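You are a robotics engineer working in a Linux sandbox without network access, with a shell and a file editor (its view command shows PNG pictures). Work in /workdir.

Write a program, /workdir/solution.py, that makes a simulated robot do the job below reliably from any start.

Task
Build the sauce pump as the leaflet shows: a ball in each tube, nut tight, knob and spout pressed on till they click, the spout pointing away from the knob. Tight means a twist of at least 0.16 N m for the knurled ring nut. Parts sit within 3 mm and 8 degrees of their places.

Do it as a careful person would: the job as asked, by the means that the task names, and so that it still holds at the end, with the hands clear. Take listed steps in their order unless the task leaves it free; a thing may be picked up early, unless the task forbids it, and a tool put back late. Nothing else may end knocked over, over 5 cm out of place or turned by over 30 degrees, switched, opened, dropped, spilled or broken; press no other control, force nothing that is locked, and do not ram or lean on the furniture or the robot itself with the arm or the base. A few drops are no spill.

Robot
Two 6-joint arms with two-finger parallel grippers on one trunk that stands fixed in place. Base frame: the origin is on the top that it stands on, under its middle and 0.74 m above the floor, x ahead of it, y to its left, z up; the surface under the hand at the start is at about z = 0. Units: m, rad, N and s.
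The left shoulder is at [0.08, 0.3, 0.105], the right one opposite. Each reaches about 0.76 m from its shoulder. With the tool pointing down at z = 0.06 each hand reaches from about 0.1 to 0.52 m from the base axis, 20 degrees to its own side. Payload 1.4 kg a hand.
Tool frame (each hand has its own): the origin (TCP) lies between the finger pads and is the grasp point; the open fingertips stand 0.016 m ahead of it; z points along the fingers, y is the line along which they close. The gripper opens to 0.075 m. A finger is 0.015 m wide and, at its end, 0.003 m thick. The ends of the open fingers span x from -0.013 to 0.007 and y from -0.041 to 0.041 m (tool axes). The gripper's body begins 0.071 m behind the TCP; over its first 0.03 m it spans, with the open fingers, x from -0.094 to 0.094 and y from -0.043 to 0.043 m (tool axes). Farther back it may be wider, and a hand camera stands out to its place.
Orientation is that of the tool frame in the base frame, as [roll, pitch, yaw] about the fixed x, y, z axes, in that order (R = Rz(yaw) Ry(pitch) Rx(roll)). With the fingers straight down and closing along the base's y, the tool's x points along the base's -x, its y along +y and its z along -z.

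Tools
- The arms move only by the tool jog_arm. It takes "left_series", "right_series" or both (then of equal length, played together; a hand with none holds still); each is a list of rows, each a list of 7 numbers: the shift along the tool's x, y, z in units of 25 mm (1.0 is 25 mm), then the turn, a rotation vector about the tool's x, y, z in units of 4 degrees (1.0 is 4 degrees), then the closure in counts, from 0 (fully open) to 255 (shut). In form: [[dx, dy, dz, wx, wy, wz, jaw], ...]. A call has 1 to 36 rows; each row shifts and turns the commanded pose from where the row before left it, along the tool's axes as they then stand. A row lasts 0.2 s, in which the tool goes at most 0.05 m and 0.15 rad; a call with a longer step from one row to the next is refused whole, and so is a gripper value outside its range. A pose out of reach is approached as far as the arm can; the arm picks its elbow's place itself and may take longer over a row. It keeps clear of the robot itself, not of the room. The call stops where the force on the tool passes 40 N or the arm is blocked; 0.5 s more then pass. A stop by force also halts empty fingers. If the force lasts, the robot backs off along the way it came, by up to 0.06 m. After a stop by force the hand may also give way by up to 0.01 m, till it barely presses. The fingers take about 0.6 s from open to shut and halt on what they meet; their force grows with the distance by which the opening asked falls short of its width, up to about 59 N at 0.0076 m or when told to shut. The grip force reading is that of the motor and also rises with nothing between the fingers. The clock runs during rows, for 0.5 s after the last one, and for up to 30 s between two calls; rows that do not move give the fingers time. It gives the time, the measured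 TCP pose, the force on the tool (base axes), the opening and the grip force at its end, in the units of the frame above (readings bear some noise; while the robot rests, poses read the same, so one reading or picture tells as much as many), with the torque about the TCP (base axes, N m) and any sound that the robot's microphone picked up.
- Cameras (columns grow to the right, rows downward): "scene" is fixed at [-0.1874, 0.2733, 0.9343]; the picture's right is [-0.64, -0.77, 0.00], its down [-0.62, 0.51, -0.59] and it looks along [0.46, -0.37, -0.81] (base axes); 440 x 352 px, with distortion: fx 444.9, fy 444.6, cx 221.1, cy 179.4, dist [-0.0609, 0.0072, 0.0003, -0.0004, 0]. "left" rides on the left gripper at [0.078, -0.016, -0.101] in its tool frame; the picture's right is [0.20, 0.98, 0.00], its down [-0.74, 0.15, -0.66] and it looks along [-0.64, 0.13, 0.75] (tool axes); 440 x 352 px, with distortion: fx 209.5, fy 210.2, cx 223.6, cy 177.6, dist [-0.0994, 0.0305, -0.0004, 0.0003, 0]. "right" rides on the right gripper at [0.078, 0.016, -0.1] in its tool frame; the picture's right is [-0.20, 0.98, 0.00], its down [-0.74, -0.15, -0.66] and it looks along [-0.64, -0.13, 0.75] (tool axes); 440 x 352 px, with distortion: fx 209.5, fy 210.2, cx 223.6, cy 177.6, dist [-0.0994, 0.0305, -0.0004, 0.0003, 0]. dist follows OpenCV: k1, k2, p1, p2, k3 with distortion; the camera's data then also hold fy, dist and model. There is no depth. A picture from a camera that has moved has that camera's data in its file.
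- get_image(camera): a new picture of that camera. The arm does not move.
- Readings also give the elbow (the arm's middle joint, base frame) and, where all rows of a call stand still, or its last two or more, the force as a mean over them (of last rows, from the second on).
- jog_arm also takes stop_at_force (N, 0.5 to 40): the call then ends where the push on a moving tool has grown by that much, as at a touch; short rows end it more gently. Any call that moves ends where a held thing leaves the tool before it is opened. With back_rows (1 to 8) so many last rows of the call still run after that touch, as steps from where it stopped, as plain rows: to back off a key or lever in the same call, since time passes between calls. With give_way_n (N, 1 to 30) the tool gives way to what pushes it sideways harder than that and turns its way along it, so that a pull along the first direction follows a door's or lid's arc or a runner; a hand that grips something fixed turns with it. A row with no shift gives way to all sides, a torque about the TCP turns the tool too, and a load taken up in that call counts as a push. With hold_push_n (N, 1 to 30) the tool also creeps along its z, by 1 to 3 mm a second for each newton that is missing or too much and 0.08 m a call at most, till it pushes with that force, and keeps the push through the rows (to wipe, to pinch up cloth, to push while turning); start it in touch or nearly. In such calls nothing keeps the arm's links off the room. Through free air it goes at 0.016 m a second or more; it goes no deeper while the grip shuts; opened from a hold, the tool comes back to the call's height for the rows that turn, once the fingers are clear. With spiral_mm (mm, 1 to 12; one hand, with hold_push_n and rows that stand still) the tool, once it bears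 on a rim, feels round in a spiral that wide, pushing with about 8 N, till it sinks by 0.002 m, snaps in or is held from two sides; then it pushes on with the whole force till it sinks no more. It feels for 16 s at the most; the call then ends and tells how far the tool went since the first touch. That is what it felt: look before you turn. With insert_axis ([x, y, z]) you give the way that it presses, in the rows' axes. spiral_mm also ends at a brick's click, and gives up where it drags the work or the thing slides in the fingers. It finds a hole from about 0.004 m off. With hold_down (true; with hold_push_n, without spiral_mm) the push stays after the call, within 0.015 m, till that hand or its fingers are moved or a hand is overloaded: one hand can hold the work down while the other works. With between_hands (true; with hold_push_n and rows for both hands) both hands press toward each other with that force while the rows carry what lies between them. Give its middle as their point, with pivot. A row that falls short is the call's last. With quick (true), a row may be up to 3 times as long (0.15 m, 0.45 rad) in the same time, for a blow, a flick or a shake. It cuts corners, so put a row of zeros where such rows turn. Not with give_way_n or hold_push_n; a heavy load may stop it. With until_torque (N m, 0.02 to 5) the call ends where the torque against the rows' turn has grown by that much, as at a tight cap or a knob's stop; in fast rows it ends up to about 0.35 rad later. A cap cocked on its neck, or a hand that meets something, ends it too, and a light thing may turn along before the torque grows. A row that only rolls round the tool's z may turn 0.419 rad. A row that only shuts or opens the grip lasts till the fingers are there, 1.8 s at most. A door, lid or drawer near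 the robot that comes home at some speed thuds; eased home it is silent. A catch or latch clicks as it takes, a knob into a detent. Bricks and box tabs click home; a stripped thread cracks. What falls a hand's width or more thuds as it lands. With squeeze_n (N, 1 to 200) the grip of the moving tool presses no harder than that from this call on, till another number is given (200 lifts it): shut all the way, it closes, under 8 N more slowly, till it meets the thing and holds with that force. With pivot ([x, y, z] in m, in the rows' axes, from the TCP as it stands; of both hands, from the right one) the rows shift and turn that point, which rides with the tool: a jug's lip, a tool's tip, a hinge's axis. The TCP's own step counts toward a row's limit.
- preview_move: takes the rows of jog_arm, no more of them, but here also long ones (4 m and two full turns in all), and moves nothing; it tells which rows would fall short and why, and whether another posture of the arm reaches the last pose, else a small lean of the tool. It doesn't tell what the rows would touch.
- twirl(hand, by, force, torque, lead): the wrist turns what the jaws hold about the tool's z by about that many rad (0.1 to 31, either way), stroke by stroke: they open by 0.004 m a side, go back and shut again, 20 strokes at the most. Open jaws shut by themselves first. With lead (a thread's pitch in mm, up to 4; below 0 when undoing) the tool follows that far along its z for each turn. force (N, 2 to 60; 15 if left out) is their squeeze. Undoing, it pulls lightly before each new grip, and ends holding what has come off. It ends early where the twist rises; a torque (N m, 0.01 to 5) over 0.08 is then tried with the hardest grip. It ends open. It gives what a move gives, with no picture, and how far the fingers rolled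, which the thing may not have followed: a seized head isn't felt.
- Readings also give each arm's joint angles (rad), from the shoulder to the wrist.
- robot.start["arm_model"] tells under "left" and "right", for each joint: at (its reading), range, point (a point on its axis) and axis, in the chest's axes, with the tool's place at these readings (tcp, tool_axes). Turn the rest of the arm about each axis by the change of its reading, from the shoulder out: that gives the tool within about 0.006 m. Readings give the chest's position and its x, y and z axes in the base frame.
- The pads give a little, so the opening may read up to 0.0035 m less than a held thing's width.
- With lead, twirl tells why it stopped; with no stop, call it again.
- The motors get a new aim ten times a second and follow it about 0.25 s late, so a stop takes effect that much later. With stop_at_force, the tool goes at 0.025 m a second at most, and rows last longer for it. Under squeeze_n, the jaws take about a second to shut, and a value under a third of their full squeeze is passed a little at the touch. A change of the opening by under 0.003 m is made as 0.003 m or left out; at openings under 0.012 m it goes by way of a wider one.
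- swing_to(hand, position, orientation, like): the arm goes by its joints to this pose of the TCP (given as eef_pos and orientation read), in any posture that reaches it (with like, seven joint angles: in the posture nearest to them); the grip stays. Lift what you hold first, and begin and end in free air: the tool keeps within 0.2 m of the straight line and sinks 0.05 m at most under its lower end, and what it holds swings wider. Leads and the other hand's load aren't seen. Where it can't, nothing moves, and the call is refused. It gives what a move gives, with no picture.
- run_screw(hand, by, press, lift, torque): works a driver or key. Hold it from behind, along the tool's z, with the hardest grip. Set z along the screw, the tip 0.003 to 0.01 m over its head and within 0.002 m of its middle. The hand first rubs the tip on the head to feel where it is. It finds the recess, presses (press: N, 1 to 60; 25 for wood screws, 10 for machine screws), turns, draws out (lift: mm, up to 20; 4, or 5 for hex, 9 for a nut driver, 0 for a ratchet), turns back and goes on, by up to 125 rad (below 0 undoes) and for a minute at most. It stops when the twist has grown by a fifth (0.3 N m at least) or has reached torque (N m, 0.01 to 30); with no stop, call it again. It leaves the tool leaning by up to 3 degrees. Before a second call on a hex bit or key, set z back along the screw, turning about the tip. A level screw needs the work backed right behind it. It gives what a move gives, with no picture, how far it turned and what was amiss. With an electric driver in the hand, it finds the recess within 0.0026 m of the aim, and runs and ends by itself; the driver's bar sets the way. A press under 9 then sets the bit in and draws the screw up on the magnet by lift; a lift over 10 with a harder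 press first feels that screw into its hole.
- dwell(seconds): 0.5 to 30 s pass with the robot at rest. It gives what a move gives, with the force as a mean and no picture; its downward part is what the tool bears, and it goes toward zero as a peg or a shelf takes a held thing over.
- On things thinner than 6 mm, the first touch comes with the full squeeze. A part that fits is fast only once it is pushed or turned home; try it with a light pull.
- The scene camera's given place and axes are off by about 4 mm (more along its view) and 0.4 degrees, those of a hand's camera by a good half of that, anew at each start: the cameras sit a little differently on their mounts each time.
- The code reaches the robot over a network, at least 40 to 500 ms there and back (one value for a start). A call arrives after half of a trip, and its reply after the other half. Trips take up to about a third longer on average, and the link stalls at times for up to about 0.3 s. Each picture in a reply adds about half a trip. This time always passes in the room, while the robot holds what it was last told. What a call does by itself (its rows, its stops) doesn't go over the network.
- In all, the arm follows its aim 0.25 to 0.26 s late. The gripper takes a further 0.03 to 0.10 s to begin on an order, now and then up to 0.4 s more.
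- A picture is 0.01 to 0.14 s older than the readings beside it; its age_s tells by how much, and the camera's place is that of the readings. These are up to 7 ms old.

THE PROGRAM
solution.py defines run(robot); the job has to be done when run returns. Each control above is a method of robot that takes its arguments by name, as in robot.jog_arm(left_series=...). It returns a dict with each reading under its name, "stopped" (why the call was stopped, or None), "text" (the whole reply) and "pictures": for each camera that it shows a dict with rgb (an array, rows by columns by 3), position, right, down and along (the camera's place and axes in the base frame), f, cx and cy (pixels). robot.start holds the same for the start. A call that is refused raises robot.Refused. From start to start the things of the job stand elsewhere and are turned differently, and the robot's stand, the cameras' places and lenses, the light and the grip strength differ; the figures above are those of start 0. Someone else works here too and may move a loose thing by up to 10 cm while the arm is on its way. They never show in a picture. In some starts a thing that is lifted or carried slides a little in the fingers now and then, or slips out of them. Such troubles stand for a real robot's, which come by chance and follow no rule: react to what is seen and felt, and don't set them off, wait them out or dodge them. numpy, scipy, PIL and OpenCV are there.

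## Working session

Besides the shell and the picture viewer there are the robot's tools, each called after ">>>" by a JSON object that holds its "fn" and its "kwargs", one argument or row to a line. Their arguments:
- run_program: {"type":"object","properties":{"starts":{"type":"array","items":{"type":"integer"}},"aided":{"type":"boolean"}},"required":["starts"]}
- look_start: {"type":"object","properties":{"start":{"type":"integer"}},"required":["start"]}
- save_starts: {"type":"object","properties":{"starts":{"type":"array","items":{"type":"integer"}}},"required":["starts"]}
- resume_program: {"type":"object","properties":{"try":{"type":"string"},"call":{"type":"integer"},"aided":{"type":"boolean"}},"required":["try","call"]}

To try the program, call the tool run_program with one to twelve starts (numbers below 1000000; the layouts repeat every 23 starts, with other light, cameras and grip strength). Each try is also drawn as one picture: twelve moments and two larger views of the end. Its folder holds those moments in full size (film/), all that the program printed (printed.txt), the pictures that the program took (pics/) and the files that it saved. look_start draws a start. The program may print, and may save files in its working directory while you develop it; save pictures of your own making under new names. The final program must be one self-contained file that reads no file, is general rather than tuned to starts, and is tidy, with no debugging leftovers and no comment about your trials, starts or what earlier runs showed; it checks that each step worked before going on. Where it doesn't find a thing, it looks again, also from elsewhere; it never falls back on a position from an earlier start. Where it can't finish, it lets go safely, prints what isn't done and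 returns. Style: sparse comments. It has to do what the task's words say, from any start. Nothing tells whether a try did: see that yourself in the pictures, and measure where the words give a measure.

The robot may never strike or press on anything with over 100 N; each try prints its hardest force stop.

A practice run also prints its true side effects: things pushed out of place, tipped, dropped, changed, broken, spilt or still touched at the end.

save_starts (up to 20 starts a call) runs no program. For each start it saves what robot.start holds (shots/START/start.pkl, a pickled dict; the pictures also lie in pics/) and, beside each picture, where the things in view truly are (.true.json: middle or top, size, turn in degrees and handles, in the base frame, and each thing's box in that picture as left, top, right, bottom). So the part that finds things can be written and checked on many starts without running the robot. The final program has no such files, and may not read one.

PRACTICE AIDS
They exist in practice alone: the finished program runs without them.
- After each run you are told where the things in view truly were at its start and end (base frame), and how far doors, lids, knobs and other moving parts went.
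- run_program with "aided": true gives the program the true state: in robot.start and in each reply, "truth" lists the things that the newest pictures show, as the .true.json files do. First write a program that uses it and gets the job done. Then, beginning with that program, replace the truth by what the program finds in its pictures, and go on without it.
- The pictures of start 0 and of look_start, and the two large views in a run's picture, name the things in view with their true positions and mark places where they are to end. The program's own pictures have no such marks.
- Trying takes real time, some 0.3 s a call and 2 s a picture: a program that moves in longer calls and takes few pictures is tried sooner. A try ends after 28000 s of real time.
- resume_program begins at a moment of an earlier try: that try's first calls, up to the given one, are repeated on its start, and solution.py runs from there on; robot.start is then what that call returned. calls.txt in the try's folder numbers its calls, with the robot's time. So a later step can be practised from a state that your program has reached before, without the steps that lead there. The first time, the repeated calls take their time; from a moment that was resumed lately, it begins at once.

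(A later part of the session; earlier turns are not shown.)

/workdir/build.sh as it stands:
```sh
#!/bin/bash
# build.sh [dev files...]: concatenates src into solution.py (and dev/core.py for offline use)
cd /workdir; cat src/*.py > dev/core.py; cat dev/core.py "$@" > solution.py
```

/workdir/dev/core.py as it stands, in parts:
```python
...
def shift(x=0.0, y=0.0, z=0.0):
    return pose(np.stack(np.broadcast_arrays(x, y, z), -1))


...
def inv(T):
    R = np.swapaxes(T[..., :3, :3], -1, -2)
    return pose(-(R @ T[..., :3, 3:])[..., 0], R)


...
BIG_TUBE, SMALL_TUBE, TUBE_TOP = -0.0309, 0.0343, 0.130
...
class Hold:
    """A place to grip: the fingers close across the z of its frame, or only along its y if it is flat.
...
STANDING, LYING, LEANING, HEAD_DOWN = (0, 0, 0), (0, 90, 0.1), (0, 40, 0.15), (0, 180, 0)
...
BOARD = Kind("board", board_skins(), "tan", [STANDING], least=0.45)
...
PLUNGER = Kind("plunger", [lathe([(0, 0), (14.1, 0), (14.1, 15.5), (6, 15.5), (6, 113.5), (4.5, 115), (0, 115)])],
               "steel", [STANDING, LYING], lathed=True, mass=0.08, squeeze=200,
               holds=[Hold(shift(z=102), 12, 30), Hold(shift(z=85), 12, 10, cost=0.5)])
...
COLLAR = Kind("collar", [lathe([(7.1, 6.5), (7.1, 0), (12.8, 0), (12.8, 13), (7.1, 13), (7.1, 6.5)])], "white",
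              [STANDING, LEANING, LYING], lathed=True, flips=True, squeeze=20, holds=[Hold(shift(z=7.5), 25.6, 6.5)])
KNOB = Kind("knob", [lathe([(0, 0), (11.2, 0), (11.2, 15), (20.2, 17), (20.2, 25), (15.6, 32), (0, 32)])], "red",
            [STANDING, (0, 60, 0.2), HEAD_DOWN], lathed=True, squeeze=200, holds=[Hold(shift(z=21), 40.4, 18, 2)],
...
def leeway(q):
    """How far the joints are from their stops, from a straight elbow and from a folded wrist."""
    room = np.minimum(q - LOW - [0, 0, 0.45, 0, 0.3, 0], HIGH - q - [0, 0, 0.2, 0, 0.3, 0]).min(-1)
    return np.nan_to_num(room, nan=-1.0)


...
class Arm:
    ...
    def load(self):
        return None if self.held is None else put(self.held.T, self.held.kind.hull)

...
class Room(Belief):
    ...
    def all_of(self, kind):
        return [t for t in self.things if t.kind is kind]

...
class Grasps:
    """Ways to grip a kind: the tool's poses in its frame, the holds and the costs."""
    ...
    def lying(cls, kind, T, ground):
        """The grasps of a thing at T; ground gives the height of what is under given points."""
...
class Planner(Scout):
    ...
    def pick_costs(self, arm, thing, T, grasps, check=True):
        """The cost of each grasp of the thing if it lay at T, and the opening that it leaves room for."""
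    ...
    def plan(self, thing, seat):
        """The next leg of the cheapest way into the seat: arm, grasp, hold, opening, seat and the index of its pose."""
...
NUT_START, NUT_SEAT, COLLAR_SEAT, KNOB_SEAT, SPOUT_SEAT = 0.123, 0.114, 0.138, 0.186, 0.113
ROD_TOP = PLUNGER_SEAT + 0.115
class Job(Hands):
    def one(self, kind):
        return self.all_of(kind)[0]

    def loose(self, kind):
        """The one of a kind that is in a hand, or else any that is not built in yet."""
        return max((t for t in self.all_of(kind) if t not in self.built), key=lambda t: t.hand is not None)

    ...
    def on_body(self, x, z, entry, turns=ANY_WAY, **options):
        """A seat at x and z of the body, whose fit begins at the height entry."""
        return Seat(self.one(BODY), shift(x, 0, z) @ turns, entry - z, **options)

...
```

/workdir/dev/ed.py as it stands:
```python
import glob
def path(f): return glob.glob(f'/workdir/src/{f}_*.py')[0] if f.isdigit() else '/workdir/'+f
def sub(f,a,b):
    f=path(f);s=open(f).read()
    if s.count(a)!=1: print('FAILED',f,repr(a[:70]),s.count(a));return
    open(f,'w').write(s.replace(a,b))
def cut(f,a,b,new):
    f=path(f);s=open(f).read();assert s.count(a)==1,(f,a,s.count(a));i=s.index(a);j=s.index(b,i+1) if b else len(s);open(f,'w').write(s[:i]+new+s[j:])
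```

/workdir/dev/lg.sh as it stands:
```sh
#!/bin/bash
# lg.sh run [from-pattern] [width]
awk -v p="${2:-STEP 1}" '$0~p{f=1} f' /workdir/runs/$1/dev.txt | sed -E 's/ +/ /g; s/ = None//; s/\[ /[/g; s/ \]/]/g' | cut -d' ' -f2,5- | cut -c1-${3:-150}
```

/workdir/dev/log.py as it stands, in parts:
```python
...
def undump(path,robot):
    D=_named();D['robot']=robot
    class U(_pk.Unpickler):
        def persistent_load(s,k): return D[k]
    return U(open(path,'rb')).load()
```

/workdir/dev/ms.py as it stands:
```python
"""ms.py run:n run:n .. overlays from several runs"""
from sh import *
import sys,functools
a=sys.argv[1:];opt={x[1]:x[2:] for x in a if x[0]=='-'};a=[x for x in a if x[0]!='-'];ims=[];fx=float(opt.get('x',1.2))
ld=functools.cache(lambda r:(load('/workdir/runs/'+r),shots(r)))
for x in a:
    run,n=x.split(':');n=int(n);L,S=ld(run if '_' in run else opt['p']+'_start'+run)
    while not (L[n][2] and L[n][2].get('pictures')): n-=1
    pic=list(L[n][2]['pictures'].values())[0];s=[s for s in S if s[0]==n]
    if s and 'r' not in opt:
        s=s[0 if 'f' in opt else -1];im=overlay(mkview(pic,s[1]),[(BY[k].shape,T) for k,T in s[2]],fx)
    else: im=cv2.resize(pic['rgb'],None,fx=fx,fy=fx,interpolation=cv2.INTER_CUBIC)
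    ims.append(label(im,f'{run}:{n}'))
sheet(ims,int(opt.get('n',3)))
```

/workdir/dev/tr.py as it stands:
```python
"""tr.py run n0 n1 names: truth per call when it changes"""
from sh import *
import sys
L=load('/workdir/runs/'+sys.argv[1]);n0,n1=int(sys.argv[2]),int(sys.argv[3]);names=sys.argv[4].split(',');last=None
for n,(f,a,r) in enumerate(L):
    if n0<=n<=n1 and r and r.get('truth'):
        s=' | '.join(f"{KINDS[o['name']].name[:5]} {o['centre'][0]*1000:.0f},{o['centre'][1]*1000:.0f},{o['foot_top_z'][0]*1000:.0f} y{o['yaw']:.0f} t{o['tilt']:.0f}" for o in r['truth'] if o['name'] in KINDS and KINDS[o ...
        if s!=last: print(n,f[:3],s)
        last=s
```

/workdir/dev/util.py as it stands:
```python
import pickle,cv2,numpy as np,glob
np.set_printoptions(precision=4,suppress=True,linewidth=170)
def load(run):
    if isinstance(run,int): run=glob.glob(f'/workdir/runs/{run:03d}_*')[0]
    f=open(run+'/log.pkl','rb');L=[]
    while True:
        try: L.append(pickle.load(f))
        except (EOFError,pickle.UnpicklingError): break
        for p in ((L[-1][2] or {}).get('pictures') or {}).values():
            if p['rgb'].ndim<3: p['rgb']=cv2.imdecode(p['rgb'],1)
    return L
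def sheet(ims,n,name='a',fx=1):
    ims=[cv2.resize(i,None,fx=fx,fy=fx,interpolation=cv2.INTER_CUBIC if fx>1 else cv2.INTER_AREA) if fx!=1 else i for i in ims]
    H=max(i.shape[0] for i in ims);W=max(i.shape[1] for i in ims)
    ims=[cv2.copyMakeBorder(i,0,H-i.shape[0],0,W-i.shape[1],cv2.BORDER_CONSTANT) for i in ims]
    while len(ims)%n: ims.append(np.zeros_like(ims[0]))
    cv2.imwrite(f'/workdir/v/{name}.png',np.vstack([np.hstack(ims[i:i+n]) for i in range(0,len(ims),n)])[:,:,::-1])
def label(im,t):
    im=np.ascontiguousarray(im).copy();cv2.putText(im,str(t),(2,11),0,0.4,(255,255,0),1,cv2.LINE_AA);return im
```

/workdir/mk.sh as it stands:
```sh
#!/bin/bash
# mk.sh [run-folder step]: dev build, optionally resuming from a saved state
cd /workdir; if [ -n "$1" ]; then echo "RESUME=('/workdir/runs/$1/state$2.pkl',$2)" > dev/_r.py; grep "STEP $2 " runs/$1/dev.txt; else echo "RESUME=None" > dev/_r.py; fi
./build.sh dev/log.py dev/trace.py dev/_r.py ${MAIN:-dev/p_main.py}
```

View /workdir/v/a.png

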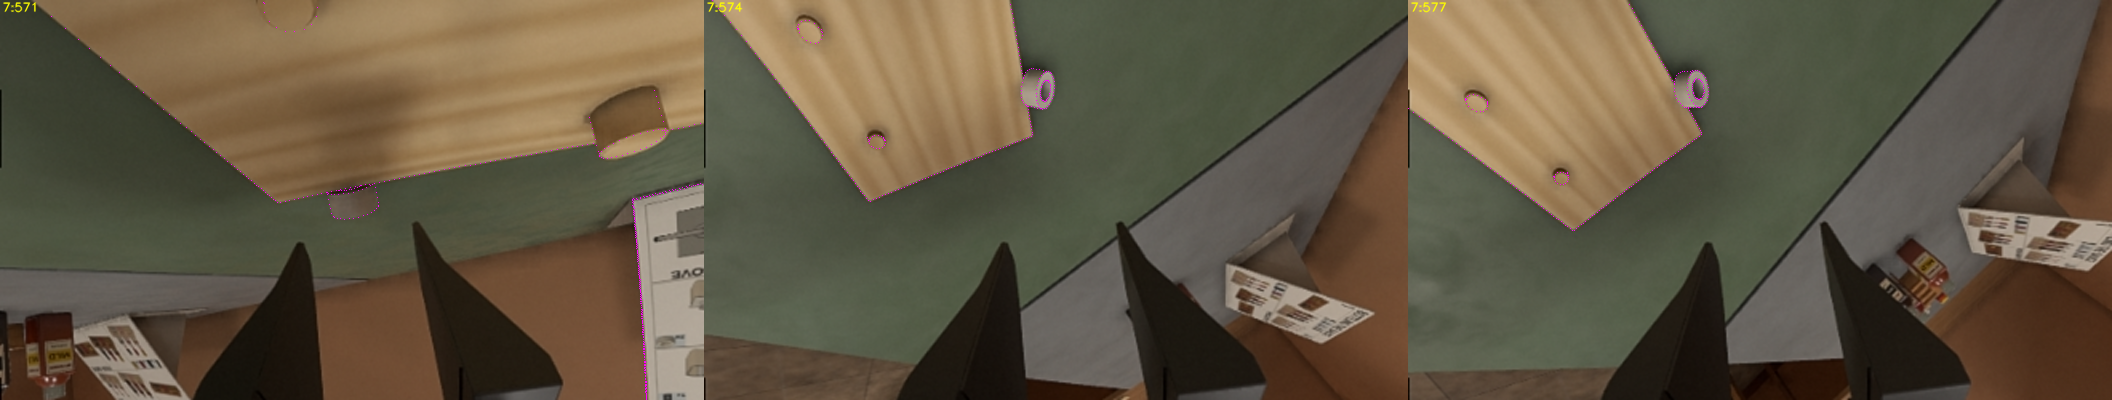

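```bash
cd /workdir; dev/py - <<'E'
from ed import *
sub('30','''              [STANDING, LEANING, LYING], lathed=True, flips=True, squeeze=20, holds=[Hold(shift(z=7.5), 25.6, 6.5)])''','''              [STANDING, LEANING, LYING], lathed=True, flips=True, squeeze=20,
              holds=[Hold(shift(z=7.5), 25.6, 6.5), *(Hold(shift(z=7.5), 25.6, 10, cost=1.5, aside=x) for x in (2, -2.6))])''')
E
./build.sh; dev/py - <<'E'
from rp import *
job=undump('../runs/025_start7/trouble572.pkl',None)
t=job.loose(COLLAR);B=job.all_of(BOARD)[0].T
g=Grasps.lying(COLLAR,t.T,job.ground);print(len(g.T))
arm=job.arms[1]
c,o=job.pick_costs(arm,t,t.T,g);W=t.T@g.T
for k in np.argsort(c)[:6]: print(c[k].round(1),o[k],g.holds[k].aside,(inv(B)@W[k])[:3,1].round(2),(inv(B)@W[k])[:3,2].round(2),((inv(B)@W[k])[:3,3]*1000).round(1))
r=job.plan(t,job.on_body(BIG_TUBE,COLLAR_SEAT+.016,ROD_TOP,guide=job.one(PLUNGER)));print(r[0].name,r[1].round(3),r[3],r[4].base)
E
dev/lg.sh 025_start17 "STEP 6" 150 | grep -B14 -A6 "TROUBLE the right arm st" | head -50; grep -n -i "stopped\|blocked" runs/025_start17/calls.txt | head
```

```text
116
2.2 0.0456 -0.0026 [-1.   -0.    0.01] [-0.01  0.27 -0.96] [86.8 80.  17.8]
2.3 0.0456 -0.0026 [-1.   -0.    0.01] [-0.01  0.15 -0.99] [86.8 80.4 18.9]
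2.3 0.0456 -0.0026 [-1.   -0.    0.01] [-0.01  0.4  -0.92] [86.8 79.6 17.5]
2.7 0.0456 -0.0026 [-1.   -0.    0.01] [-0.01  0.02 -1.  ] [86.8 81.1 19.3]
3.0 0.0456 -0.0026 [-1.   -0.    0.01] [-0.01  0.51 -0.86] [86.8 79.3 17.2]
3.7 0.0456 -0.0026 [-0.96 -0.21  0.16] [-0.23  0.37 -0.9 ] [87.2 79.8 17.3]
right [[ 0.763  0.276 -0.585  0.002]
 [ 0.219 -0.961 -0.168  0.   ]
 [-0.609  0.    -0.793  0.014]
 [ 0.     0.     0.     1.   ]] 0.0456 <core.Thing object at 0x7f3c59fb6c30>
241 > pick right lid T[-22.7 49.8 20.4]l150y180 . 0.022
243 look right lid = True lid+59/2.2mm P0
245 reach T[278.7 -513.7 39.5]l150y42 0.002 miss [-0.2 -0.1 0.9] bias [-0. -3. -9. 10. 5. 1.]
246 look right lid = True lid+62/1.9mm P0
247 reach T[278.6 -513.6 39.5]l150y42 0.002 miss [0.4 -0.7 -0.5] bias [-0. -3. -9. 10. 5. 1.]
248 look right lid = True lid+62/0.8mm P0
250 reach T[270.3 -520.9 20.4]l150y42 0.001 miss [0.6 -0.3 -0.4] bias [3. -1. -8. 14. 6. 4.]
251 look right lid = True lid+61/0.8mm P0
252 set_jaw 0 200 w 2.5
254 look right lid = True lid+65/0.2mm P0 held T[-11. -49.7 29.5]l150y180
254 plan lid seat = (right T[-24.1 49.8 19.9]l150y-180 . 0.000 seat 0) T[-24.1 49.8 19.9]l150y-180
254 > lower right seat 0
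255 TEXT stopped in row 3 (right hand): the held thing left the tool; the commanded pose is now the measured one []
255 !! lower the right arm stopped in row 3 (right hand): the held thing left the tool; the commanded pose is now the measured one
255 TROUBLE the right arm stopped in row 3 (right hand): the held thing left the tool; the commanded pose is now the measured one
259 look right P0
259 > locate lid . (. 0.130)
259 best_guess lid . lid (. 0.130) = (0.508 0.650 T[226.5 -505.5 0.5]l0y-140 0)
259 plan lid seat = (right T[9.4 49.8 20.6]l160y180 . 0.022 seat 0) T[9.4 49.8 20.6]l160y180
259 > pick right lid T[9.4 49.8 20.6]l160y180 . 0.022
261 look right lid = True lid+56/1.8mm P0
```

```bash
cd /workdir; dev/lg.sh 025_start1 "STEP 13" 150 | grep -B22 -A3 "TROUBLE the .* does not reach" | grep -v "height" | head -40; ./mk.sh; python -m pyflakes solution.py 2>/dev/null | head; timeout 500 dev/py pl.py 7 10 2>&1 | tail -30
```

```text
685 ==== STEP 13 spout on
685 plan spout seat = (right T[0.1 2.5 19.4]l98y-93 . 0.050 spare 99) T[0.1 2.5 19.4]l98y-93
685 > pick right spout T[0.1 2.5 19.4]l98y-93 . 0.050
687 look right spout = True spou+38/1.5mm P0
690 reach T[547.9 -544.9 40.2]l152y138 0.002 miss [0.4 1. -1.] bias [6. -34. 40. -17. 5. 6.]
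691 REFIT spout 0.34>0.48 [0.9 -1.9 -2.2 3.5 2.6 -0.9]
691 look right spout = True spou+34/0.8mm P0
695 reach T[556.6 -553.2 19.9]l156y137 0.001 miss [-1. 0. 1.] bias [8. -49. 84. -40. 3. 6.]
696 look right spout = True spou+56/1.0mm P0
697 reach T[556.6 -553.3 19.9]l157y137 0.001 miss [-0.9 -0.6 0.2] bias [8. -49. 84. -40. 3. 6.]
698 look right spout = True spou+57/0.2mm P0
702 reach T[556.6 -553.3 19.9]l157y137 0.001 miss [-0.8 0.7 0.4] bias [6. -52. 106. -56. 1. 6.]
703 look right spout = True spou+57/0.2mm P0
704 set_jaw 0 200 w 28.8
704 !! pick the right arm does not reach
704 TROUBLE the right arm does not reach
706 look right spout = True leaf+95 boar+69 spou+57/1.4mm P0 held T[-16.5 0.1 2.9]l98y-91
706 plan spout seat = (right T[0. 0.5 16.7]l98y-95 . 0.000 spare 138) T[0. 0.5 16.7]l98y-95
706 > lower right spare 138
7 bod:r38 bal:r8 bal:? spr:r22 plu:r22 lid:l5~,r20 nut:r22 nut:R-90r12 fir:r0~,r22 sec:r37 kno:r22 kno:R0r24 spo:r0~,l75 spo:R-0r18F han: 72
10 bod:r30 bal:r15 bal:? spr:r22 plu:r30 lid:l35 nut:r23 nut:R-90r18 fir:r38 sec:r23 kno:r23 kno:R0r24 spo:r38 spo:P130l30,R0l24F han: 29
```

>>> {"fn": "run_program", "kwargs": {
  "starts": [46,53,59,62,41,42,43,44,45,49],
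  "aided": true
}}

```text
start 46: the program ran to its end; ended at 1189 s after 587 calls; force stops 0; side effects: none; picture: runs/026_start46/film.png
truly, at the start (base frame, m): sauce crock middle [0.359, -0.099, 0.055], turned -75.0 degrees; pump body middle [0.179, 0.056, 0.065], turned 158.0 degrees; valve ball middle [0.424, -0.326, 0.017], turned -98.0 degrees; valve ball middle [0.368, -0.292, 0.017], turned -168.0 degrees; pump spring middle [0.335, -0.472, 0.013], turned -74.0 degrees; plunger middle [0.364, 0.116, 0.058], turned -99.0 degrees; pump lid middle [0.408, 0.304, 0.009], turned 178.0 degrees; portion collar middle [0.225, -0.038, 0.007], turned -4.0 degrees; portion collar middle [0.24, -0.237, 0.007], turned 46.0 degrees; knurled ring nut middle [0.282, 0.207, 0.012], turned 13.0 degrees; pump knob middle [0.524, -0.23, 0.016], turned -75.0 degrees; pump spout middle [0.367, -0.384, 0.015], turned 114.0 degrees; parts board middle [0.449, -0.4, 0.014], turned -80.0 degrees; leaflet middle [0.637, -0.023, 0.133], turned -75.0 degrees
truly, at the end (base frame, m): sauce crock middle [0.36, -0.099, 0.055], turned -79.0 degrees; plunger middle [0.364, -0.131, 0.148], turned -128.0 degrees; pump lid middle [0.36, -0.102, 0.119], turned 101.0 degrees; portion collar middle [0.364, -0.131, 0.166], turned -18.0 degrees; portion collar middle [0.364, -0.13, 0.153], turned -19.0 degrees; knurled ring nut middle [0.365, -0.13, 0.134], turned -32.0 degrees; pump knob middle [0.364, -0.131, 0.209], turned -51.0 degrees; pump spout middle [0.347, -0.035, 0.158], turned 101.0 degrees; parts board middle [0.449, -0.4, 0.014], turned -80.0 degrees
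cpu 153 calls 587 ['4:right hand meets something']

start 53: the program ran to its end; ended at 1658 s after 729 calls; force stops 0; side effects: none; picture: runs/026_start53/film.png
truly, at the start (base frame, m): sauce crock middle [0.305, -0.122, 0.055], turned -137.0 degrees; pump body middle [0.187, 0.049, 0.065], turned -167.0 degrees; valve ball middle [0.418, -0.252, 0.007], turned -105.0 degrees; pump spring middle [0.357, -0.5, 0.035], turned 177.0 degrees; plunger middle [0.276, 0.119, 0.058], turned -106.0 degrees; pump lid middle [0.405, 0.232, 0.009], turned -70.0 degrees; portion collar middle [0.168, -0.147, 0.007], turned -99.0 degrees; portion collar middle [0.406, -0.475, 0.012], turned 43.0 degrees; knurled ring nut middle [0.135, 0.129, 0.012], turned 134.0 degrees; pump knob middle [0.46, -0.177, 0.016], turned -92.0 degrees; pump spout middle [0.231, -0.324, 0.013], turned -16.0 degrees; parts board middle [0.342, -0.378, 0.014], turned -98.0 degrees; leaflet middle [0.637, -0.023, 0.133], turned -75.0 degrees
truly, at the end (base frame, m): sauce crock middle [0.305, -0.122, 0.055], turned -137.0 degrees; pump body middle [0.304, -0.123, 0.073], turned 41.0 degrees; plunger middle [0.281, -0.143, 0.148], turned -154.0 degrees; pump lid middle [0.302, -0.124, 0.119], turned 42.0 degrees; portion collar middle [0.281, -0.143, 0.153], turned -110.0 degrees; portion collar middle [0.281, -0.143, 0.166], turned 81.0 degrees; knurled ring nut middle [0.281, -0.143, 0.134], turned 81.0 degrees; pump knob middle [0.281, -0.143, 0.209], turned -91.0 degrees; pump spout middle [0.354, -0.08, 0.158], turned 40.0 degrees; parts board middle [0.342, -0.378, 0.014], turned -98.0 degrees
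cpu 194 calls 729 []

start 59: the program ran to its end; ended at 1584 s after 745 calls; force stops 0; side effects: none; picture: runs/026_start59/film.png
truly, at the start (base frame, m): sauce crock middle [0.259, -0.068, 0.055], turned 48.0 degrees; pump body middle [0.246, 0.116, 0.065], turned -135.0 degrees; valve ball middle [0.246, -0.431, 0.007], turned 173.0 degrees; valve ball middle [0.481, -0.466, 0.017], turned 49.0 degrees; pump spring middle [0.165, -0.326, 0.025], turned 124.0 degrees; plunger middle [0.335, 0.052, 0.058], turned -67.0 degrees; pump lid middle [0.321, 0.278, 0.009], turned 111.0 degrees; portion collar middle [0.278, -0.392, 0.013], turned -119.0 degrees; portion collar middle [0.332, -0.513, 0.007], turned -47.0 degrees; knurled ring nut middle [0.12, 0.073, 0.012], turned 26.0 degrees; pump knob middle [0.254, -0.263, 0.016], turned -108.0 degrees; pump spout middle [0.381, -0.2, 0.013], turned -41.0 degrees; parts board middle [0.392, -0.4, 0.014], turned -46.0 degrees; leaflet middle [0.637, -0.023, 0.133], turned -75.0 degrees
truly, at the end (base frame, m): sauce crock middle [0.259, -0.068, 0.055], turned 48.0 degrees; pump body middle [0.258, -0.069, 0.073], turned -134.0 degrees; pump lid middle [0.259, -0.068, 0.119], turned -133.0 degrees; portion collar middle [0.279, -0.047, 0.166], turned 68.0 degrees; portion collar middle [0.279, -0.047, 0.153], turned 38.0 degrees; knurled ring nut middle [0.279, -0.047, 0.134], turned -9.0 degrees; pump knob middle [0.279, -0.047, 0.209], turned -34.0 degrees; pump spout middle [0.213, -0.117, 0.158], turned -132.0 degrees; parts board middle [0.392, -0.399, 0.014], turned -46.0 degrees
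cpu 198 calls 745 []

start 62: the program ran to its end; ended at 1436 s after 740 calls; force stops 0; side effects: pump spout is still touched; picture: runs/026_start62/film.png
truly, at the start (base frame, m): sauce crock middle [0.18, -0.136, 0.055], turned -93.0 degrees; pump body middle [0.261, 0.0, 0.065], turned -68.0 degrees; valve ball middle [0.395, -0.156, 0.007], turned -17.0 degrees; valve ball middle [0.396, -0.392, 0.017], turned -165.0 degrees; pump spring middle [0.227, -0.397, 0.025], turned 118.0 degrees; plunger middle [0.357, 0.025, 0.058], turned -86.0 degrees; pump lid middle [0.383, 0.189, 0.009], turned 32.0 degrees; portion collar middle [0.365, -0.608, 0.012], turned -59.0 degrees; portion collar middle [0.538, -0.354, 0.007], turned 106.0 degrees; knurled ring nut middle [0.21, 0.127, 0.012], turned 69.0 degrees; pump knob middle [0.314, -0.207, 0.016], turned 76.0 degrees; pump spout middle [0.478, -0.457, 0.015], turned -88.0 degrees; parts board middle [0.411, -0.464, 0.014], turned -71.0 degrees; leaflet middle [0.637, -0.093, 0.133], turned -75.0 degrees
truly, at the end (base frame, m): sauce crock middle [0.18, -0.136, 0.055], turned -93.0 degrees; pump body middle [0.179, -0.138, 0.073], turned -92.0 degrees; plunger middle [0.18, -0.107, 0.148], turned -83.0 degrees; pump lid middle [0.18, -0.138, 0.119], turned -94.0 degrees; portion collar middle [0.18, -0.107, 0.166], turned 112.0 degrees; portion collar middle [0.18, -0.108, 0.153], turned -178.0 degrees; knurled ring nut middle [0.18, -0.107, 0.134], turned 64.0 degrees; pump knob middle [0.18, -0.107, 0.209], turned 104.0 degrees; pump spout middle [0.148, -0.157, 0.175], turned 144.0 degrees; parts board middle [0.411, -0.464, 0.014], turned -71.0 degrees
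failed spout on
cpu 127 calls 740 ['6:left arm stopped in row 18 (left hand): ', '13:right arm fell short', '13:right arm fell short', '13:right arm fell short', '13:e is no room for the spout', '13:right arm fell short', '13:right arm fell short', '13:e is no room for the spout']

start 41: the program ran to its end; ended at 1322 s after 672 calls; force stops 0; side effects: none; picture: runs/026_start41/film.png
truly, at the start (base frame, m): sauce crock middle [0.248, -0.154, 0.055], turned -137.0 degrees; pump body middle [0.211, -0.011, 0.065], turned -116.0 degrees; valve ball middle [0.346, -0.168, 0.007], turned 14.0 degrees; pump spring middle [0.44, -0.24, 0.025], turned -101.0 degrees; plunger middle [0.302, -0.052, 0.058], turned -78.0 degrees; pump lid middle [0.403, 0.164, 0.009], turned 173.0 degrees; portion collar middle [0.558, -0.344, 0.007], turned -61.0 degrees; portion collar middle [0.403, -0.282, 0.007], turned -1.0 degrees; knurled ring nut middle [0.19, 0.096, 0.012], turned 146.0 degrees; pump knob middle [0.499, -0.32, 0.016], turned -71.0 degrees; pump spout middle [0.48, -0.448, 0.02], turned 177.0 degrees; parts board middle [0.392, -0.45, 0.014], turned -53.0 degrees; leaflet middle [0.637, -0.093, 0.133], turned -75.0 degrees
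truly, at the end (base frame, m): sauce crock middle [0.248, -0.154, 0.055], turned -137.0 degrees; pump body middle [0.248, -0.154, 0.073], turned -139.0 degrees; plunger middle [0.271, -0.134, 0.148], turned -72.0 degrees; pump lid middle [0.249, -0.153, 0.119], turned -138.0 degrees; portion collar middle [0.271, -0.134, 0.166], turned -6.0 degrees; portion collar middle [0.272, -0.134, 0.153], turned 43.0 degrees; knurled ring nut middle [0.272, -0.133, 0.134], turned 108.0 degrees; pump knob middle [0.271, -0.134, 0.209], turned -27.0 degrees; pump spout middle [0.199, -0.197, 0.158], turned -139.0 degrees; parts board middle [0.392, -0.45, 0.014], turned -53.0 degrees
cpu 144 calls 672 ['1:plunger has moved']

start 42: the program ran to its end; ended at 1436 s after 710 calls; force stops 0; side effects: none; picture: runs/026_start42/film.png
truly, at the start (base frame, m): sauce crock middle [0.172, -0.026, 0.055], turned -58.0 degrees; pump body middle [0.266, -0.183, 0.065], turned -156.0 degrees; valve ball middle [0.471, -0.238, 0.007], turned 16.0 degrees; valve ball middle [0.466, -0.271, 0.017], turned 140.0 degrees; pump spring middle [0.242, -0.466, 0.025], turned 76.0 degrees; plunger middle [0.314, 0.111, 0.058], turned -91.0 degrees; pump lid middle [0.42, 0.24, 0.009], turned -95.0 degrees; portion collar middle [0.288, -0.358, 0.007], turned -5.0 degrees; portion collar middle [0.502, -0.381, 0.017], turned 143.0 degrees; knurled ring nut middle [0.255, 0.2, 0.012], turned -173.0 degrees; pump knob middle [0.363, -0.239, 0.016], turned -106.0 degrees; pump spout middle [0.514, -0.521, 0.016], turned 45.0 degrees; parts board middle [0.471, -0.391, 0.014], turned -69.0 degrees; leaflet middle [0.637, -0.023, 0.133], turned -75.0 degrees
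truly, at the end (base frame, m): sauce crock middle [0.182, -0.013, 0.055], turned -67.0 degrees; plunger middle [0.193, -0.04, 0.148], turned -124.0 degrees; pump lid middle [0.183, -0.012, 0.119], turned 112.0 degrees; portion collar middle [0.193, -0.04, 0.153], turned 53.0 degrees; portion collar middle [0.193, -0.039, 0.166], turned -102.0 degrees; knurled ring nut middle [0.193, -0.04, 0.134], turned 113.0 degrees; pump knob middle [0.193, -0.04, 0.209], turned -50.0 degrees; pump spout middle [0.157, 0.05, 0.158], turned 112.0 degrees; parts board middle [0.471, -0.391, 0.014], turned -69.0 degrees
cpu 167 calls 710 ['1:crock has moved']

start 43: the program ran to its end; ended at 1756 s after 792 calls; force stops 0; side effects: none; picture: runs/026_start43/film.png
truly, at the start (base frame, m): sauce crock middle [0.295, -0.054, 0.055], turned 132.0 degrees; pump body middle [0.153, 0.013, 0.065], turned -70.0 degrees; valve ball middle [0.355, -0.381, 0.007], turned 160.0 degrees; valve ball middle [0.518, -0.386, 0.017], turned -19.0 degrees; pump spring middle [0.333, -0.55, 0.025], turned 158.0 degrees; plunger middle [0.303, 0.062, 0.058], turned -53.0 degrees; pump lid middle [0.428, 0.344, 0.009], turned 147.0 degrees; portion collar middle [0.4, -0.146, 0.007], turned 123.0 degrees; portion collar middle [0.29, -0.495, 0.007], turned 129.0 degrees; knurled ring nut middle [0.091, 0.114, 0.012], turned -27.0 degrees; pump knob middle [0.488, -0.212, 0.016], turned 54.0 degrees; pump spout middle [0.22, -0.22, 0.013], turned 65.0 degrees; parts board middle [0.459, -0.391, 0.014], turned -63.0 degrees; leaflet middle [0.637, -0.023, 0.133], turned -75.0 degrees
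truly, at the end (base frame, m): sauce crock middle [0.295, -0.054, 0.055], turned 132.0 degrees; pump lid middle [0.295, -0.054, 0.119], turned -50.0 degrees; portion collar middle [0.276, -0.031, 0.166], turned 146.0 degrees; knurled ring nut middle [0.275, -0.03, 0.134], turned -76.0 degrees; pump knob middle [0.275, -0.03, 0.209], turned 101.0 degrees; pump spout middle [0.337, -0.105, 0.158], turned -51.0 degrees; parts board middle [0.459, -0.391, 0.014], turned -63.0 degrees
cpu 156 calls 792 ['4:spring has moved']

start 44: the program ran to its end; ended at 1367 s after 682 calls; force stops 0; side effects: none; picture: runs/026_start44/film.png
truly, at the start (base frame, m): sauce crock middle [0.276, -0.091, 0.055], turned -135.0 degrees; pump body middle [0.212, 0.139, 0.065], turned -37.0 degrees; valve ball middle [0.573, -0.282, 0.007], turned -23.0 degrees; valve ball middle [0.367, -0.524, 0.007], turned 88.0 degrees; pump spring middle [0.234, 0.023, 0.025], turned -145.0 degrees; plunger middle [0.287, 0.048, 0.058], turned -53.0 degrees; pump lid middle [0.358, 0.229, 0.009], turned 122.0 degrees; portion collar middle [0.297, -0.344, 0.007], turned 171.0 degrees; portion collar middle [0.401, -0.455, 0.013], turned -18.0 degrees; knurled ring nut middle [0.122, -0.007, 0.012], turned 160.0 degrees; pump knob middle [0.312, -0.245, 0.016], turned -21.0 degrees; pump spout middle [0.398, -0.363, 0.03], turned 151.0 degrees; parts board middle [0.449, -0.375, 0.014], turned -66.0 degrees; leaflet middle [0.637, -0.023, 0.133], turned -75.0 degrees
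truly, at the end (base frame, m): sauce crock middle [0.276, -0.091, 0.055], turned -135.0 degrees; pump lid middle [0.276, -0.09, 0.119], turned -135.0 degrees; portion collar middle [0.298, -0.071, 0.153], turned -111.0 degrees; portion collar middle [0.298, -0.071, 0.166], turned 138.0 degrees; knurled ring nut middle [0.298, -0.07, 0.134], turned 120.0 degrees; pump knob middle [0.298, -0.071, 0.209], turned 24.0 degrees; pump spout middle [0.228, -0.137, 0.158], turned -136.0 degrees; parts board middle [0.449, -0.375, 0.014], turned -66.0 degrees
cpu 146 calls 682 ['1:right arm fell short']

start 45: the program ran to its end; ended at 1744 s after 718 calls; force stops 0; side effects: none; picture: runs/026_start45/film.png
truly, at the start (base frame, m): sauce crock middle [0.245, -0.175, 0.055], turned -146.0 degrees; pump body middle [0.319, -0.024, 0.065], turned 137.0 degrees; valve ball middle [0.387, -0.442, 0.007], turned 53.0 degrees; pump spring middle [0.425, -0.339, 0.035], turned -21.0 degrees; plunger middle [0.325, 0.105, 0.058], turned -75.0 degrees; pump lid middle [0.351, 0.262, 0.009], turned 120.0 degrees; portion collar middle [0.552, -0.301, 0.007], turned 38.0 degrees; knurled ring nut middle [0.237, 0.131, 0.012], turned 120.0 degrees; pump knob middle [0.524, -0.23, 0.016], turned -75.0 degrees; pump spout middle [0.403, -0.402, 0.025], turned 147.0 degrees; parts board middle [0.465, -0.378, 0.014], turned -66.0 degrees; leaflet middle [0.637, -0.023, 0.133], turned -75.0 degrees
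truly, at the end (base frame, m): sauce crock middle [0.245, -0.176, 0.055], turned -146.0 degrees; pump body middle [0.245, -0.177, 0.073], turned -146.0 degrees; plunger middle [0.271, -0.16, 0.148], turned -97.0 degrees; pump lid middle [0.246, -0.175, 0.119], turned -147.0 degrees; portion collar middle [0.271, -0.159, 0.153], turned -99.0 degrees; portion collar middle [0.271, -0.16, 0.166], turned 34.0 degrees; knurled ring nut middle [0.271, -0.16, 0.134], turned 83.0 degrees; pump knob middle [0.271, -0.16, 0.209], turned -43.0 degrees; pump spout middle [0.19, -0.214, 0.158], turned -147.0 degrees; parts board middle [0.463, -0.38, 0.014], turned -67.0 degrees
cpu 171 calls 718 ['1:body has moved', '1:body has moved', '1:body has moved', '2:ball has moved', '10:knob has moved']

start 49: the program ran to its end; ended at 1111 s after 578 calls; force stops 0; side effects: none; picture: runs/026_start49/film.png
truly, at the start (base frame, m): sauce crock middle [0.32, -0.086, 0.055], turned -69.0 degrees; pump body middle [0.187, 0.0, 0.065], turned -154.0 degrees; valve ball middle [0.382, -0.311, 0.017], turned -142.0 degrees; valve ball middle [0.288, -0.223, 0.007], turned 175.0 degrees; pump spring middle [0.51, -0.461, 0.025], turned -92.0 degrees; plunger middle [0.365, 0.1, 0.058], turned -94.0 degrees; pump lid middle [0.387, 0.268, 0.009], turned -149.0 degrees; portion collar middle [0.467, -0.436, 0.017], turned -119.0 degrees; portion collar middle [0.463, -0.201, 0.007], turned -155.0 degrees; knurled ring nut middle [0.238, 0.136, 0.012], turned 45.0 degrees; pump knob middle [0.527, -0.237, 0.016], turned -50.0 degrees; pump spout middle [0.296, -0.361, 0.025], turned 159.0 degrees; parts board middle [0.393, -0.361, 0.014], turned -78.0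 degrees; leaflet middle [0.637, -0.023, 0.133], turned -75.0 degrees
truly, at the end (base frame, m): sauce crock middle [0.32, -0.086, 0.055], turned -69.0 degrees; plunger middle [0.33, -0.115, 0.148], turned -110.0 degrees; pump lid middle [0.321, -0.088, 0.119], turned 110.0 degrees; portion collar middle [0.33, -0.116, 0.166], turned -2.0 degrees; portion collar middle [0.33, -0.116, 0.153], turned -141.0 degrees; knurled ring nut middle [0.33, -0.115, 0.134], turned 10.0 degrees; pump knob middle [0.33, -0.115, 0.209], turned -30.0 degrees; pump spout middle [0.296, -0.025, 0.158], turned 111.0 degrees; parts board middle [0.393, -0.361, 0.014], turned -78.0 degrees
cpu 141 calls 578 ['4:spring has moved', '13:right arm stopped in row 5 (right hand):', '13:spout has moved']
```

```bash
cd /workdir; dev/lg.sh 026_start62 "STEP 13" 190 | grep -v "height" | head -70; grep -n -i "reach" runs/026_start62/calls.txt | head -5; tail -3 runs/026_start62/calls.txt | cut -c1-300
```

```text
585 ==== STEP 13 spout on
585 plan spout seat = (right T[-0.1 1.2 20.4]l128y-87 . 0.050 seat 1) T[-0.1 1.2 20.4]l128y-87
585 > pick right spout T[-0.1 1.2 20.4]l128y-87 . 0.050
587 REFIT spout 0.43>0.63 [-1.4 -0.3 0.2 -2.9 -0. -0.3]
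587 look right spout = True leaf+79 boar+63 spou+43/0.2mm P0
590 reach T[483.7 -422.8 35.2]l143y-175 0.002 miss [0.8 0.2 0.3] bias [-6. 1. -11. 7. 0. -2.]
591 look right spout = True boar+65 spou+60/0.3mm P0
595 reach T[496.7 -423.1 17.7]l143y-175 0.001 miss [-0.1 1.6 -2.2] bias [-2. 3. 8. -12. -2. 5.]
596 look right spout = True boar+62 spou+57/0.5mm P0
600 reach T[496.6 -422.9 17.7]l143y-175 0.001 miss [0.6 -0.3 -1.5] bias [-2. 19. -3. -1. -9. 3.]
601 look right spout = True boar+65 spou+57/0.3mm P0
602 set_jaw 0 200 w 28.7
604 look right spout = True leaf+79 boar+61 spou+51/0.0mm P0 held T[-15.1 0. 14.7]l127y-88
604 plan spout seat = (right T[-0.1 2.5 20.9]l127y-87 . 0.000 seat 1) T[-0.1 2.5 20.9]l127y-87
604 > lower right seat 1
607 look right spout = True knob+62 lid+72 plun+50 nut+68 coll+35 coll+35 spou+55/0.1mm P63 held T[-15.1 -0. 14.7]l127y-89
610 reach T[179.7 -175.9 164.1]l127y60 0.001 miss [-0.4 0.1 0.1] bias [33. -15. -1. -34. 11. 58.]
611 look right spout = True knob+66 lid+70 plun+66 nut+61 coll+40 coll+40 spou+62/0.1mm P62 held T[-15. -0.2 14.7]l127y-89
615 reach T[179.9 -175.9 164.]l127y60 0.001 miss [-1.1 0. 0.] bias [23. -11. -3. -27. 10. 46.]
616 look right spout = True knob+68 lid+69 plun+68 nut+55 coll+42 coll+42 spou+66/0.1mm P62 held T[-15. -0.3 14.7]l127y-89
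618 reach T[179.9 -175.9 163.9]l127y60 0.001 miss [0.4 0.4 0.2] bias [6. -0. -3. -9. 3. 14.]
619 look right spout = True knob+69 lid+70 plun+71 nut+56 coll+39 coll+39 spou+66/0.1mm P62 held T[-15. -0.4 14.7]l127y-89
619 > sink right seat 1 0.009 0.003
621 !! wiggle the right arm fell short
621 TROUBLE the right arm fell short
625 look right spout = True leaf+95 boar+61 spou+62/0.2mm P0 held T[-15. -0.5 14.9]l128y-88
625 plan spout seat = (right T[-0.3 2.6 21.]l128y-87 . 0.000 seat 1) T[-0.3 2.6 21.]l128y-87
625 > lower right seat 1
627 look right spout = True knob+62 lid+73 plun+58 nut+66 coll+40 coll+40 spou+68/0.1mm P64 held T[-15.1 -0.5 14.9]l128y-88
631 reach T[180.1 -176. 164.1]l127y61 0.001 miss [0. 1. 1.] bias [-2. -5. 2. -0. 1. -4.]
632 look right spout = True knob+68 lid+68 plun+72 nut+65 coll+41 coll+41 spou+65/0.1mm P63 held T[-15.2 -0.6 14.8]l127y-88
633 reach T[180.1 -175.9 164.1]l127y61 0.001 miss [-0.5 -0.3 0.3] bias [-2. -5. 2. -0. 1. -4.]
634 look right spout = True knob+69 lid+68 plun+72 nut+60 coll+41 coll+41 spou+68/0.1mm P62 held T[-15.1 -0.6 14.9]l127y-88
637 reach T[180.1 -175.9 164.2]l127y61 0.001 miss [-0.3 0.1 0.4] bias [-0. -4. 3. 0. -0. 2.]
638 look right spout = True knob+69 lid+70 plun+79 nut+63 coll+42 coll+42 spou+68/0.1mm P63 held T[-15.1 -0.7 14.9]l128y-88
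638 > sink right seat 1 0.009 0.003
640 !! wiggle the right arm fell short
640 TROUBLE the right arm fell short
644 look right spout = True leaf+95 boar+62 spou+62/0.1mm P0 held T[-15.2 -0.7 15.]l128y-88
644 plan spout seat = (right T[-0.4 2.6 21.2]l128y-87 . 0.000 seat 1) T[-0.4 2.6 21.2]l128y-87
644 > lower right seat 1
646 look right spout = True knob+65 lid+72 plun+61 nut+59 coll+38 coll+38 spou+65/0.0mm P63 held T[-15.2 -0.7 15.]l128y-88
647 reach T[180.2 -175.9 164.3]l127y61 0.001 miss [-0.6 0.4 0.1] bias [-0. -1. 0. 0. -0. 0.]
648 look right spout = True knob+68 lid+69 plun+65 nut+65 coll+40 coll+40 spou+69/0.0mm P63 held T[-15.2 -0.7 15.]l128y-88
650 reach T[180.2 -176. 164.3]l127y61 0.001 miss [-0.4 0. 0.2] bias [-6. 3. -1. 7. -4. -10.]
651 look right spout = True knob+70 lid+70 plun+65 nut+64 coll+40 coll+40 spou+66/0.0mm P63 held T[-15.2 -0.7 15.]l128y-88
655 reach T[180.3 -176. 164.3]l127y61 0.001 miss [-1.5 0.6 -0.7] bias [-13. 2. -1. 10. -8. -17.]
656 look right spout = True knob+67 lid+71 plun+70 nut+63 coll+42 coll+42 spou+68/0.0mm P63 held T[-15.2 -0.8 15.]l128y-88
656 > sink right seat 1 0.009 0.003
659 wiggle right T[180.3 -176. 158.5]l127y61 0.002 0 0 2
662 wiggle right T[180.3 -176. 158.6]l127y61 0.003 0 0.100 3
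664 !! wiggle the right arm fell short
664 TROUBLE the right arm fell short
669 look right spout = True leaf+95 boar+62 spou+65/0.1mm P0 held T[-15.2 -0.8 15.1]l128y-88
669 TROUBLE there is no room for the spout
671 look right spout = True leaf+95 boar+61 spou+63/0.1mm P0 held T[-15.3 -0.8 15.2]l128y-88
671 plan spout seat = (right T[-0.5 2.7 21.4]l128y-87 . 0.000 seat 1) T[-0.5 2.7 21.4]l128y-87
671 > lower right seat 1
673 look right spout = True knob+63 lid+73 plun+62 nut+60 coll+37 coll+37 spou+65/0.1mm P62 held T[-15.2 -0.8 15.1]l128y-88
674 reach T[180.3 -176. 164.4]l127y61 0.001 miss [-0.4 0.2 0.2] bias [-1. 0. -0. 1. -0. -1.]
675 look right spout = True knob+66 lid+68 plun+68 nut+62 coll+44 coll+44 spou+68/0.0mm P61 held T[-15.2 -0.8 15.1]l128y-88
679 reach T[180.3 -176. 164.4]l127y61 0.001 miss [-0.6 -1.1 -2.2] bias [15. -3. -3. -13. -1. 22.]
680 look right spout = True knob+64 lid+68 plun+65 nut+56 coll+47 coll+47 spou+68/0.1mm P61 held T[-15.2 -0.8 15.]l128y-88
684 reach T[180.3 -175.9 164.3]l127y61 0.001 miss [-0.3 1.4 0.2] bias [0. 2. -3. -5. -1. 4.]
685 look right spout = True knob+69 lid+68 plun+77 nut+63 coll+41 coll+41 spou+64/0.1mm P62 held T[-15.3 -0.8 14.9]l127y-88
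685 > sink right seat 1 0.009 0.003
688 wiggle right T[180.4 -175.9 158.6]l127y61 0.002 0 0 2
690 !! wiggle the right arm fell short
690 TROUBLE the right arm fell short
694 look right spout = True leaf+96 boar+61 spou+62/0.2mm P0 held T[-15.3 -0.8 15.1]l128y-88
738 1431.9 s jog_arm
739 1434.0 s jog_arm
740 1435.5 s jog_arm
```

```bash
cd /workdir; ./build.sh; dev/py - <<'E'
from rp import *
L=load('../runs/026_start62')
for n in (620,621,640,664):
    print(n,[l for l in L[n][2]['text'].splitlines() if 'reach' in l or 'short' in l or 'joint' in l and 'right' in l], len(L[n][1].get('right_series',[])))
job=undump('../runs/026_start62/trouble621.pkl',None);a=job.arms[1];print(a.q,leeway(a.q),a.trail[-1][-1],a.trail[-1],a.bias)
E
dev/py tr.py 026_start62 606 665 spout,body,nut | head -30; dev/py ms.py -p026 62:619 62:656 -x1.8
```

```text
620 ['right_joint angles: [-0.353, -1.21, 0.0, 2.618, 1.424, 0.688, 1.874]', "right joints allow a turn about the tool's z of: [0.0, 0.0]"] 7
621 ['right_joint angles: [-0.347, -1.216, 0.0, 2.621, 1.421, 0.688, 1.883]', "right hand out of reach, approached as far as the arm can: row 1 (row 1: the arm would meet the robot's body; short by 0.004 m and 0.035 rad)", "right joints allow a turn about the tool's z of: [0.0, 0.0]"] 10
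640 ['right_joint angles: [-0.297, -1.248, 0.0, 2.627, 1.381, 0.71, 1.97]', "right hand out of reach, approached as far as the arm can: row 1 (row 1: the arm would meet the robot's body; short by 0.003 m and 0.035 rad)", "right joints allow a turn about the tool's z of: [0.0, 0.0]"] 10
664 ['right_joint angles: [-0.424, -1.244, 0.0, 2.62, 1.452, 0.667, 1.815]', "right hand out of reach, approached as far as the arm can: row 1 (row 1: the arm would meet the robot's body; short by 0.003 m and 0.035 rad)", "right joints allow a turn about the tool's z of: [0.0, 0.0]"] 9
[-0.346 -1.216  2.62   1.419  0.688  1.886] 0.11625005347559436 [-0.384 -1.184  2.616  1.442  0.683  1.832] [[-0.316 -1.214  2.621  1.385  0.7    1.937]
 [-0.296 -1.224  2.623  1.371  0.706  1.966]
 [-0.281 -1.233  2.624  1.362  0.711  1.989]
 [-0.279 -1.237  2.624  1.364  0.712  1.992]
 [-0.293 -1.234  2.622  1.378  0.707  1.971]
 [-0.322 -1.222  2.62   1.402  0.698  1.928]
 [-0.355 -1.205  2.617  1.426  0.689  1.878]
 [-0.378 -1.191  2.616  1.442  0.684  1.841]
 [-0.384 -1.184  2.616  1.442  0.683  1.832]] [ 0.006 -0.    -0.003 -0.009  0.003  0.014]
606 jog body 179,-138,8 y-93 t0 | nut 181,-107,122 y63 t0 | spout 150,-154,149 y147 t2
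608 jog body 179,-138,8 y-93 t0 | nut 181,-107,122 y63 t0 | spout 150,-156,141 y147 t0
609 jog body 179,-138,8 y-93 t0 | nut 181,-107,122 y63 t0 | spout 153,-155,145 y147 t1
610 jog body 179,-138,8 y-93 t0 | nut 181,-107,122 y63 t0 | spout 152,-156,142 y147 t1
612 jog body 179,-138,8 y-93 t0 | nut 181,-107,122 y63 t0 | spout 153,-155,144 y147 t1
613 jog body 179,-138,8 y-93 t0 | nut 181,-107,122 y63 t0 | spout 152,-156,138 y147 t1
614 jog body 179,-138,8 y-93 t0 | nut 181,-107,122 y63 t0 | spout 153,-155,143 y146 t1
615 jog body 179,-138,8 y-93 t0 | nut 181,-107,122 y63 t0 | spout 153,-155,142 y146 t1
618 jog body 179,-138,8 y-93 t0 | nut 181,-107,122 y63 t0 | spout 151,-156,142 y146 t1
620 jog body 179,-138,8 y-93 t0 | nut 181,-107,122 y63 t0 | spout 150,-155,134 y147 t2
622 swi body 179,-138,8 y-93 t0 | nut 181,-107,122 y63 t0 | spout 150,-155,133 y147 t2
623 jog body 179,-138,8 y-93 t0 | nut 181,-107,122 y63 t0 | spout 152,-154,150 y146 t1
624 jog body 179,-138,8 y-93 t0 | nut 181,-107,122 y63 t0 | spout 215,-394,218 y-113 t75
626 jog body 179,-138,8 y-93 t0 | nut 181,-107,122 y63 t0 | spout 152,-156,148 y147 t2
628 jog body 179,-138,8 y-93 t0 | nut 181,-107,122 y63 t0 | spout 153,-156,142 y146 t1
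629 jog body 179,-138,8 y-93 t0 | nut 181,-107,122 y63 t0 | spout 153,-154,142 y146 t1
630 jog body 179,-138,8 y-93 t0 | nut 181,-107,122 y63 t0 | spout 154,-156,141 y146 t1
631 jog body 179,-138,8 y-93 t0 | nut 181,-107,122 y63 t0 | spout 152,-156,140 y146 t1
633 jog body 179,-138,8 y-93 t0 | nut 181,-107,122 y63 t0 | spout 153,-155,141 y146 t1
635 jog body 179,-138,8 y-93 t0 | nut 181,-107,122 y63 t0 | spout 151,-156,140 y146 t2
636 jog body 179,-138,8 y-93 t0 | nut 181,-107,122 y63 t0 | spout 153,-155,142 y146 t2
637 jog body 179,-138,8 y-93 t0 | nut 181,-107,122 y63 t0 | spout 152,-155,141 y146 t1
639 jog body 179,-138,8 y-93 t0 | nut 181,-107,122 y63 t0 | spout 151,-154,133 y146 t3
640 jog body 179,-138,8 y-93 t0 | nut 181,-107,122 y63 t0 | spout 151,-154,132 y146 t2
641 swi body 179,-138,8 y-93 t0 | nut 181,-107,122 y63 t0 | spout 150,-153,133 y146 t1
642 jog body 179,-138,8 y-93 t0 | nut 181,-107,122 y63 t0 | spout 152,-154,146 y146 t1
643 jog body 179,-138,8 y-93 t0 | nut 181,-107,122 y63 t0 | spout 214,-395,218 y-114 t75
645 jog body 179,-138,8 y-93 t0 | nut 181,-107,122 y63 t0 | spout 153,-155,147 y146 t2
647 jog body 179,-138,8 y-93 t0 | nut 181,-107,122 y63 t0 | spout 152,-155,141 y146 t2
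649 jog body 179,-138,8 y-93 t0 | nut 181,-107,122 y63 t0 | spout 153,-155,140 y146 t2
```

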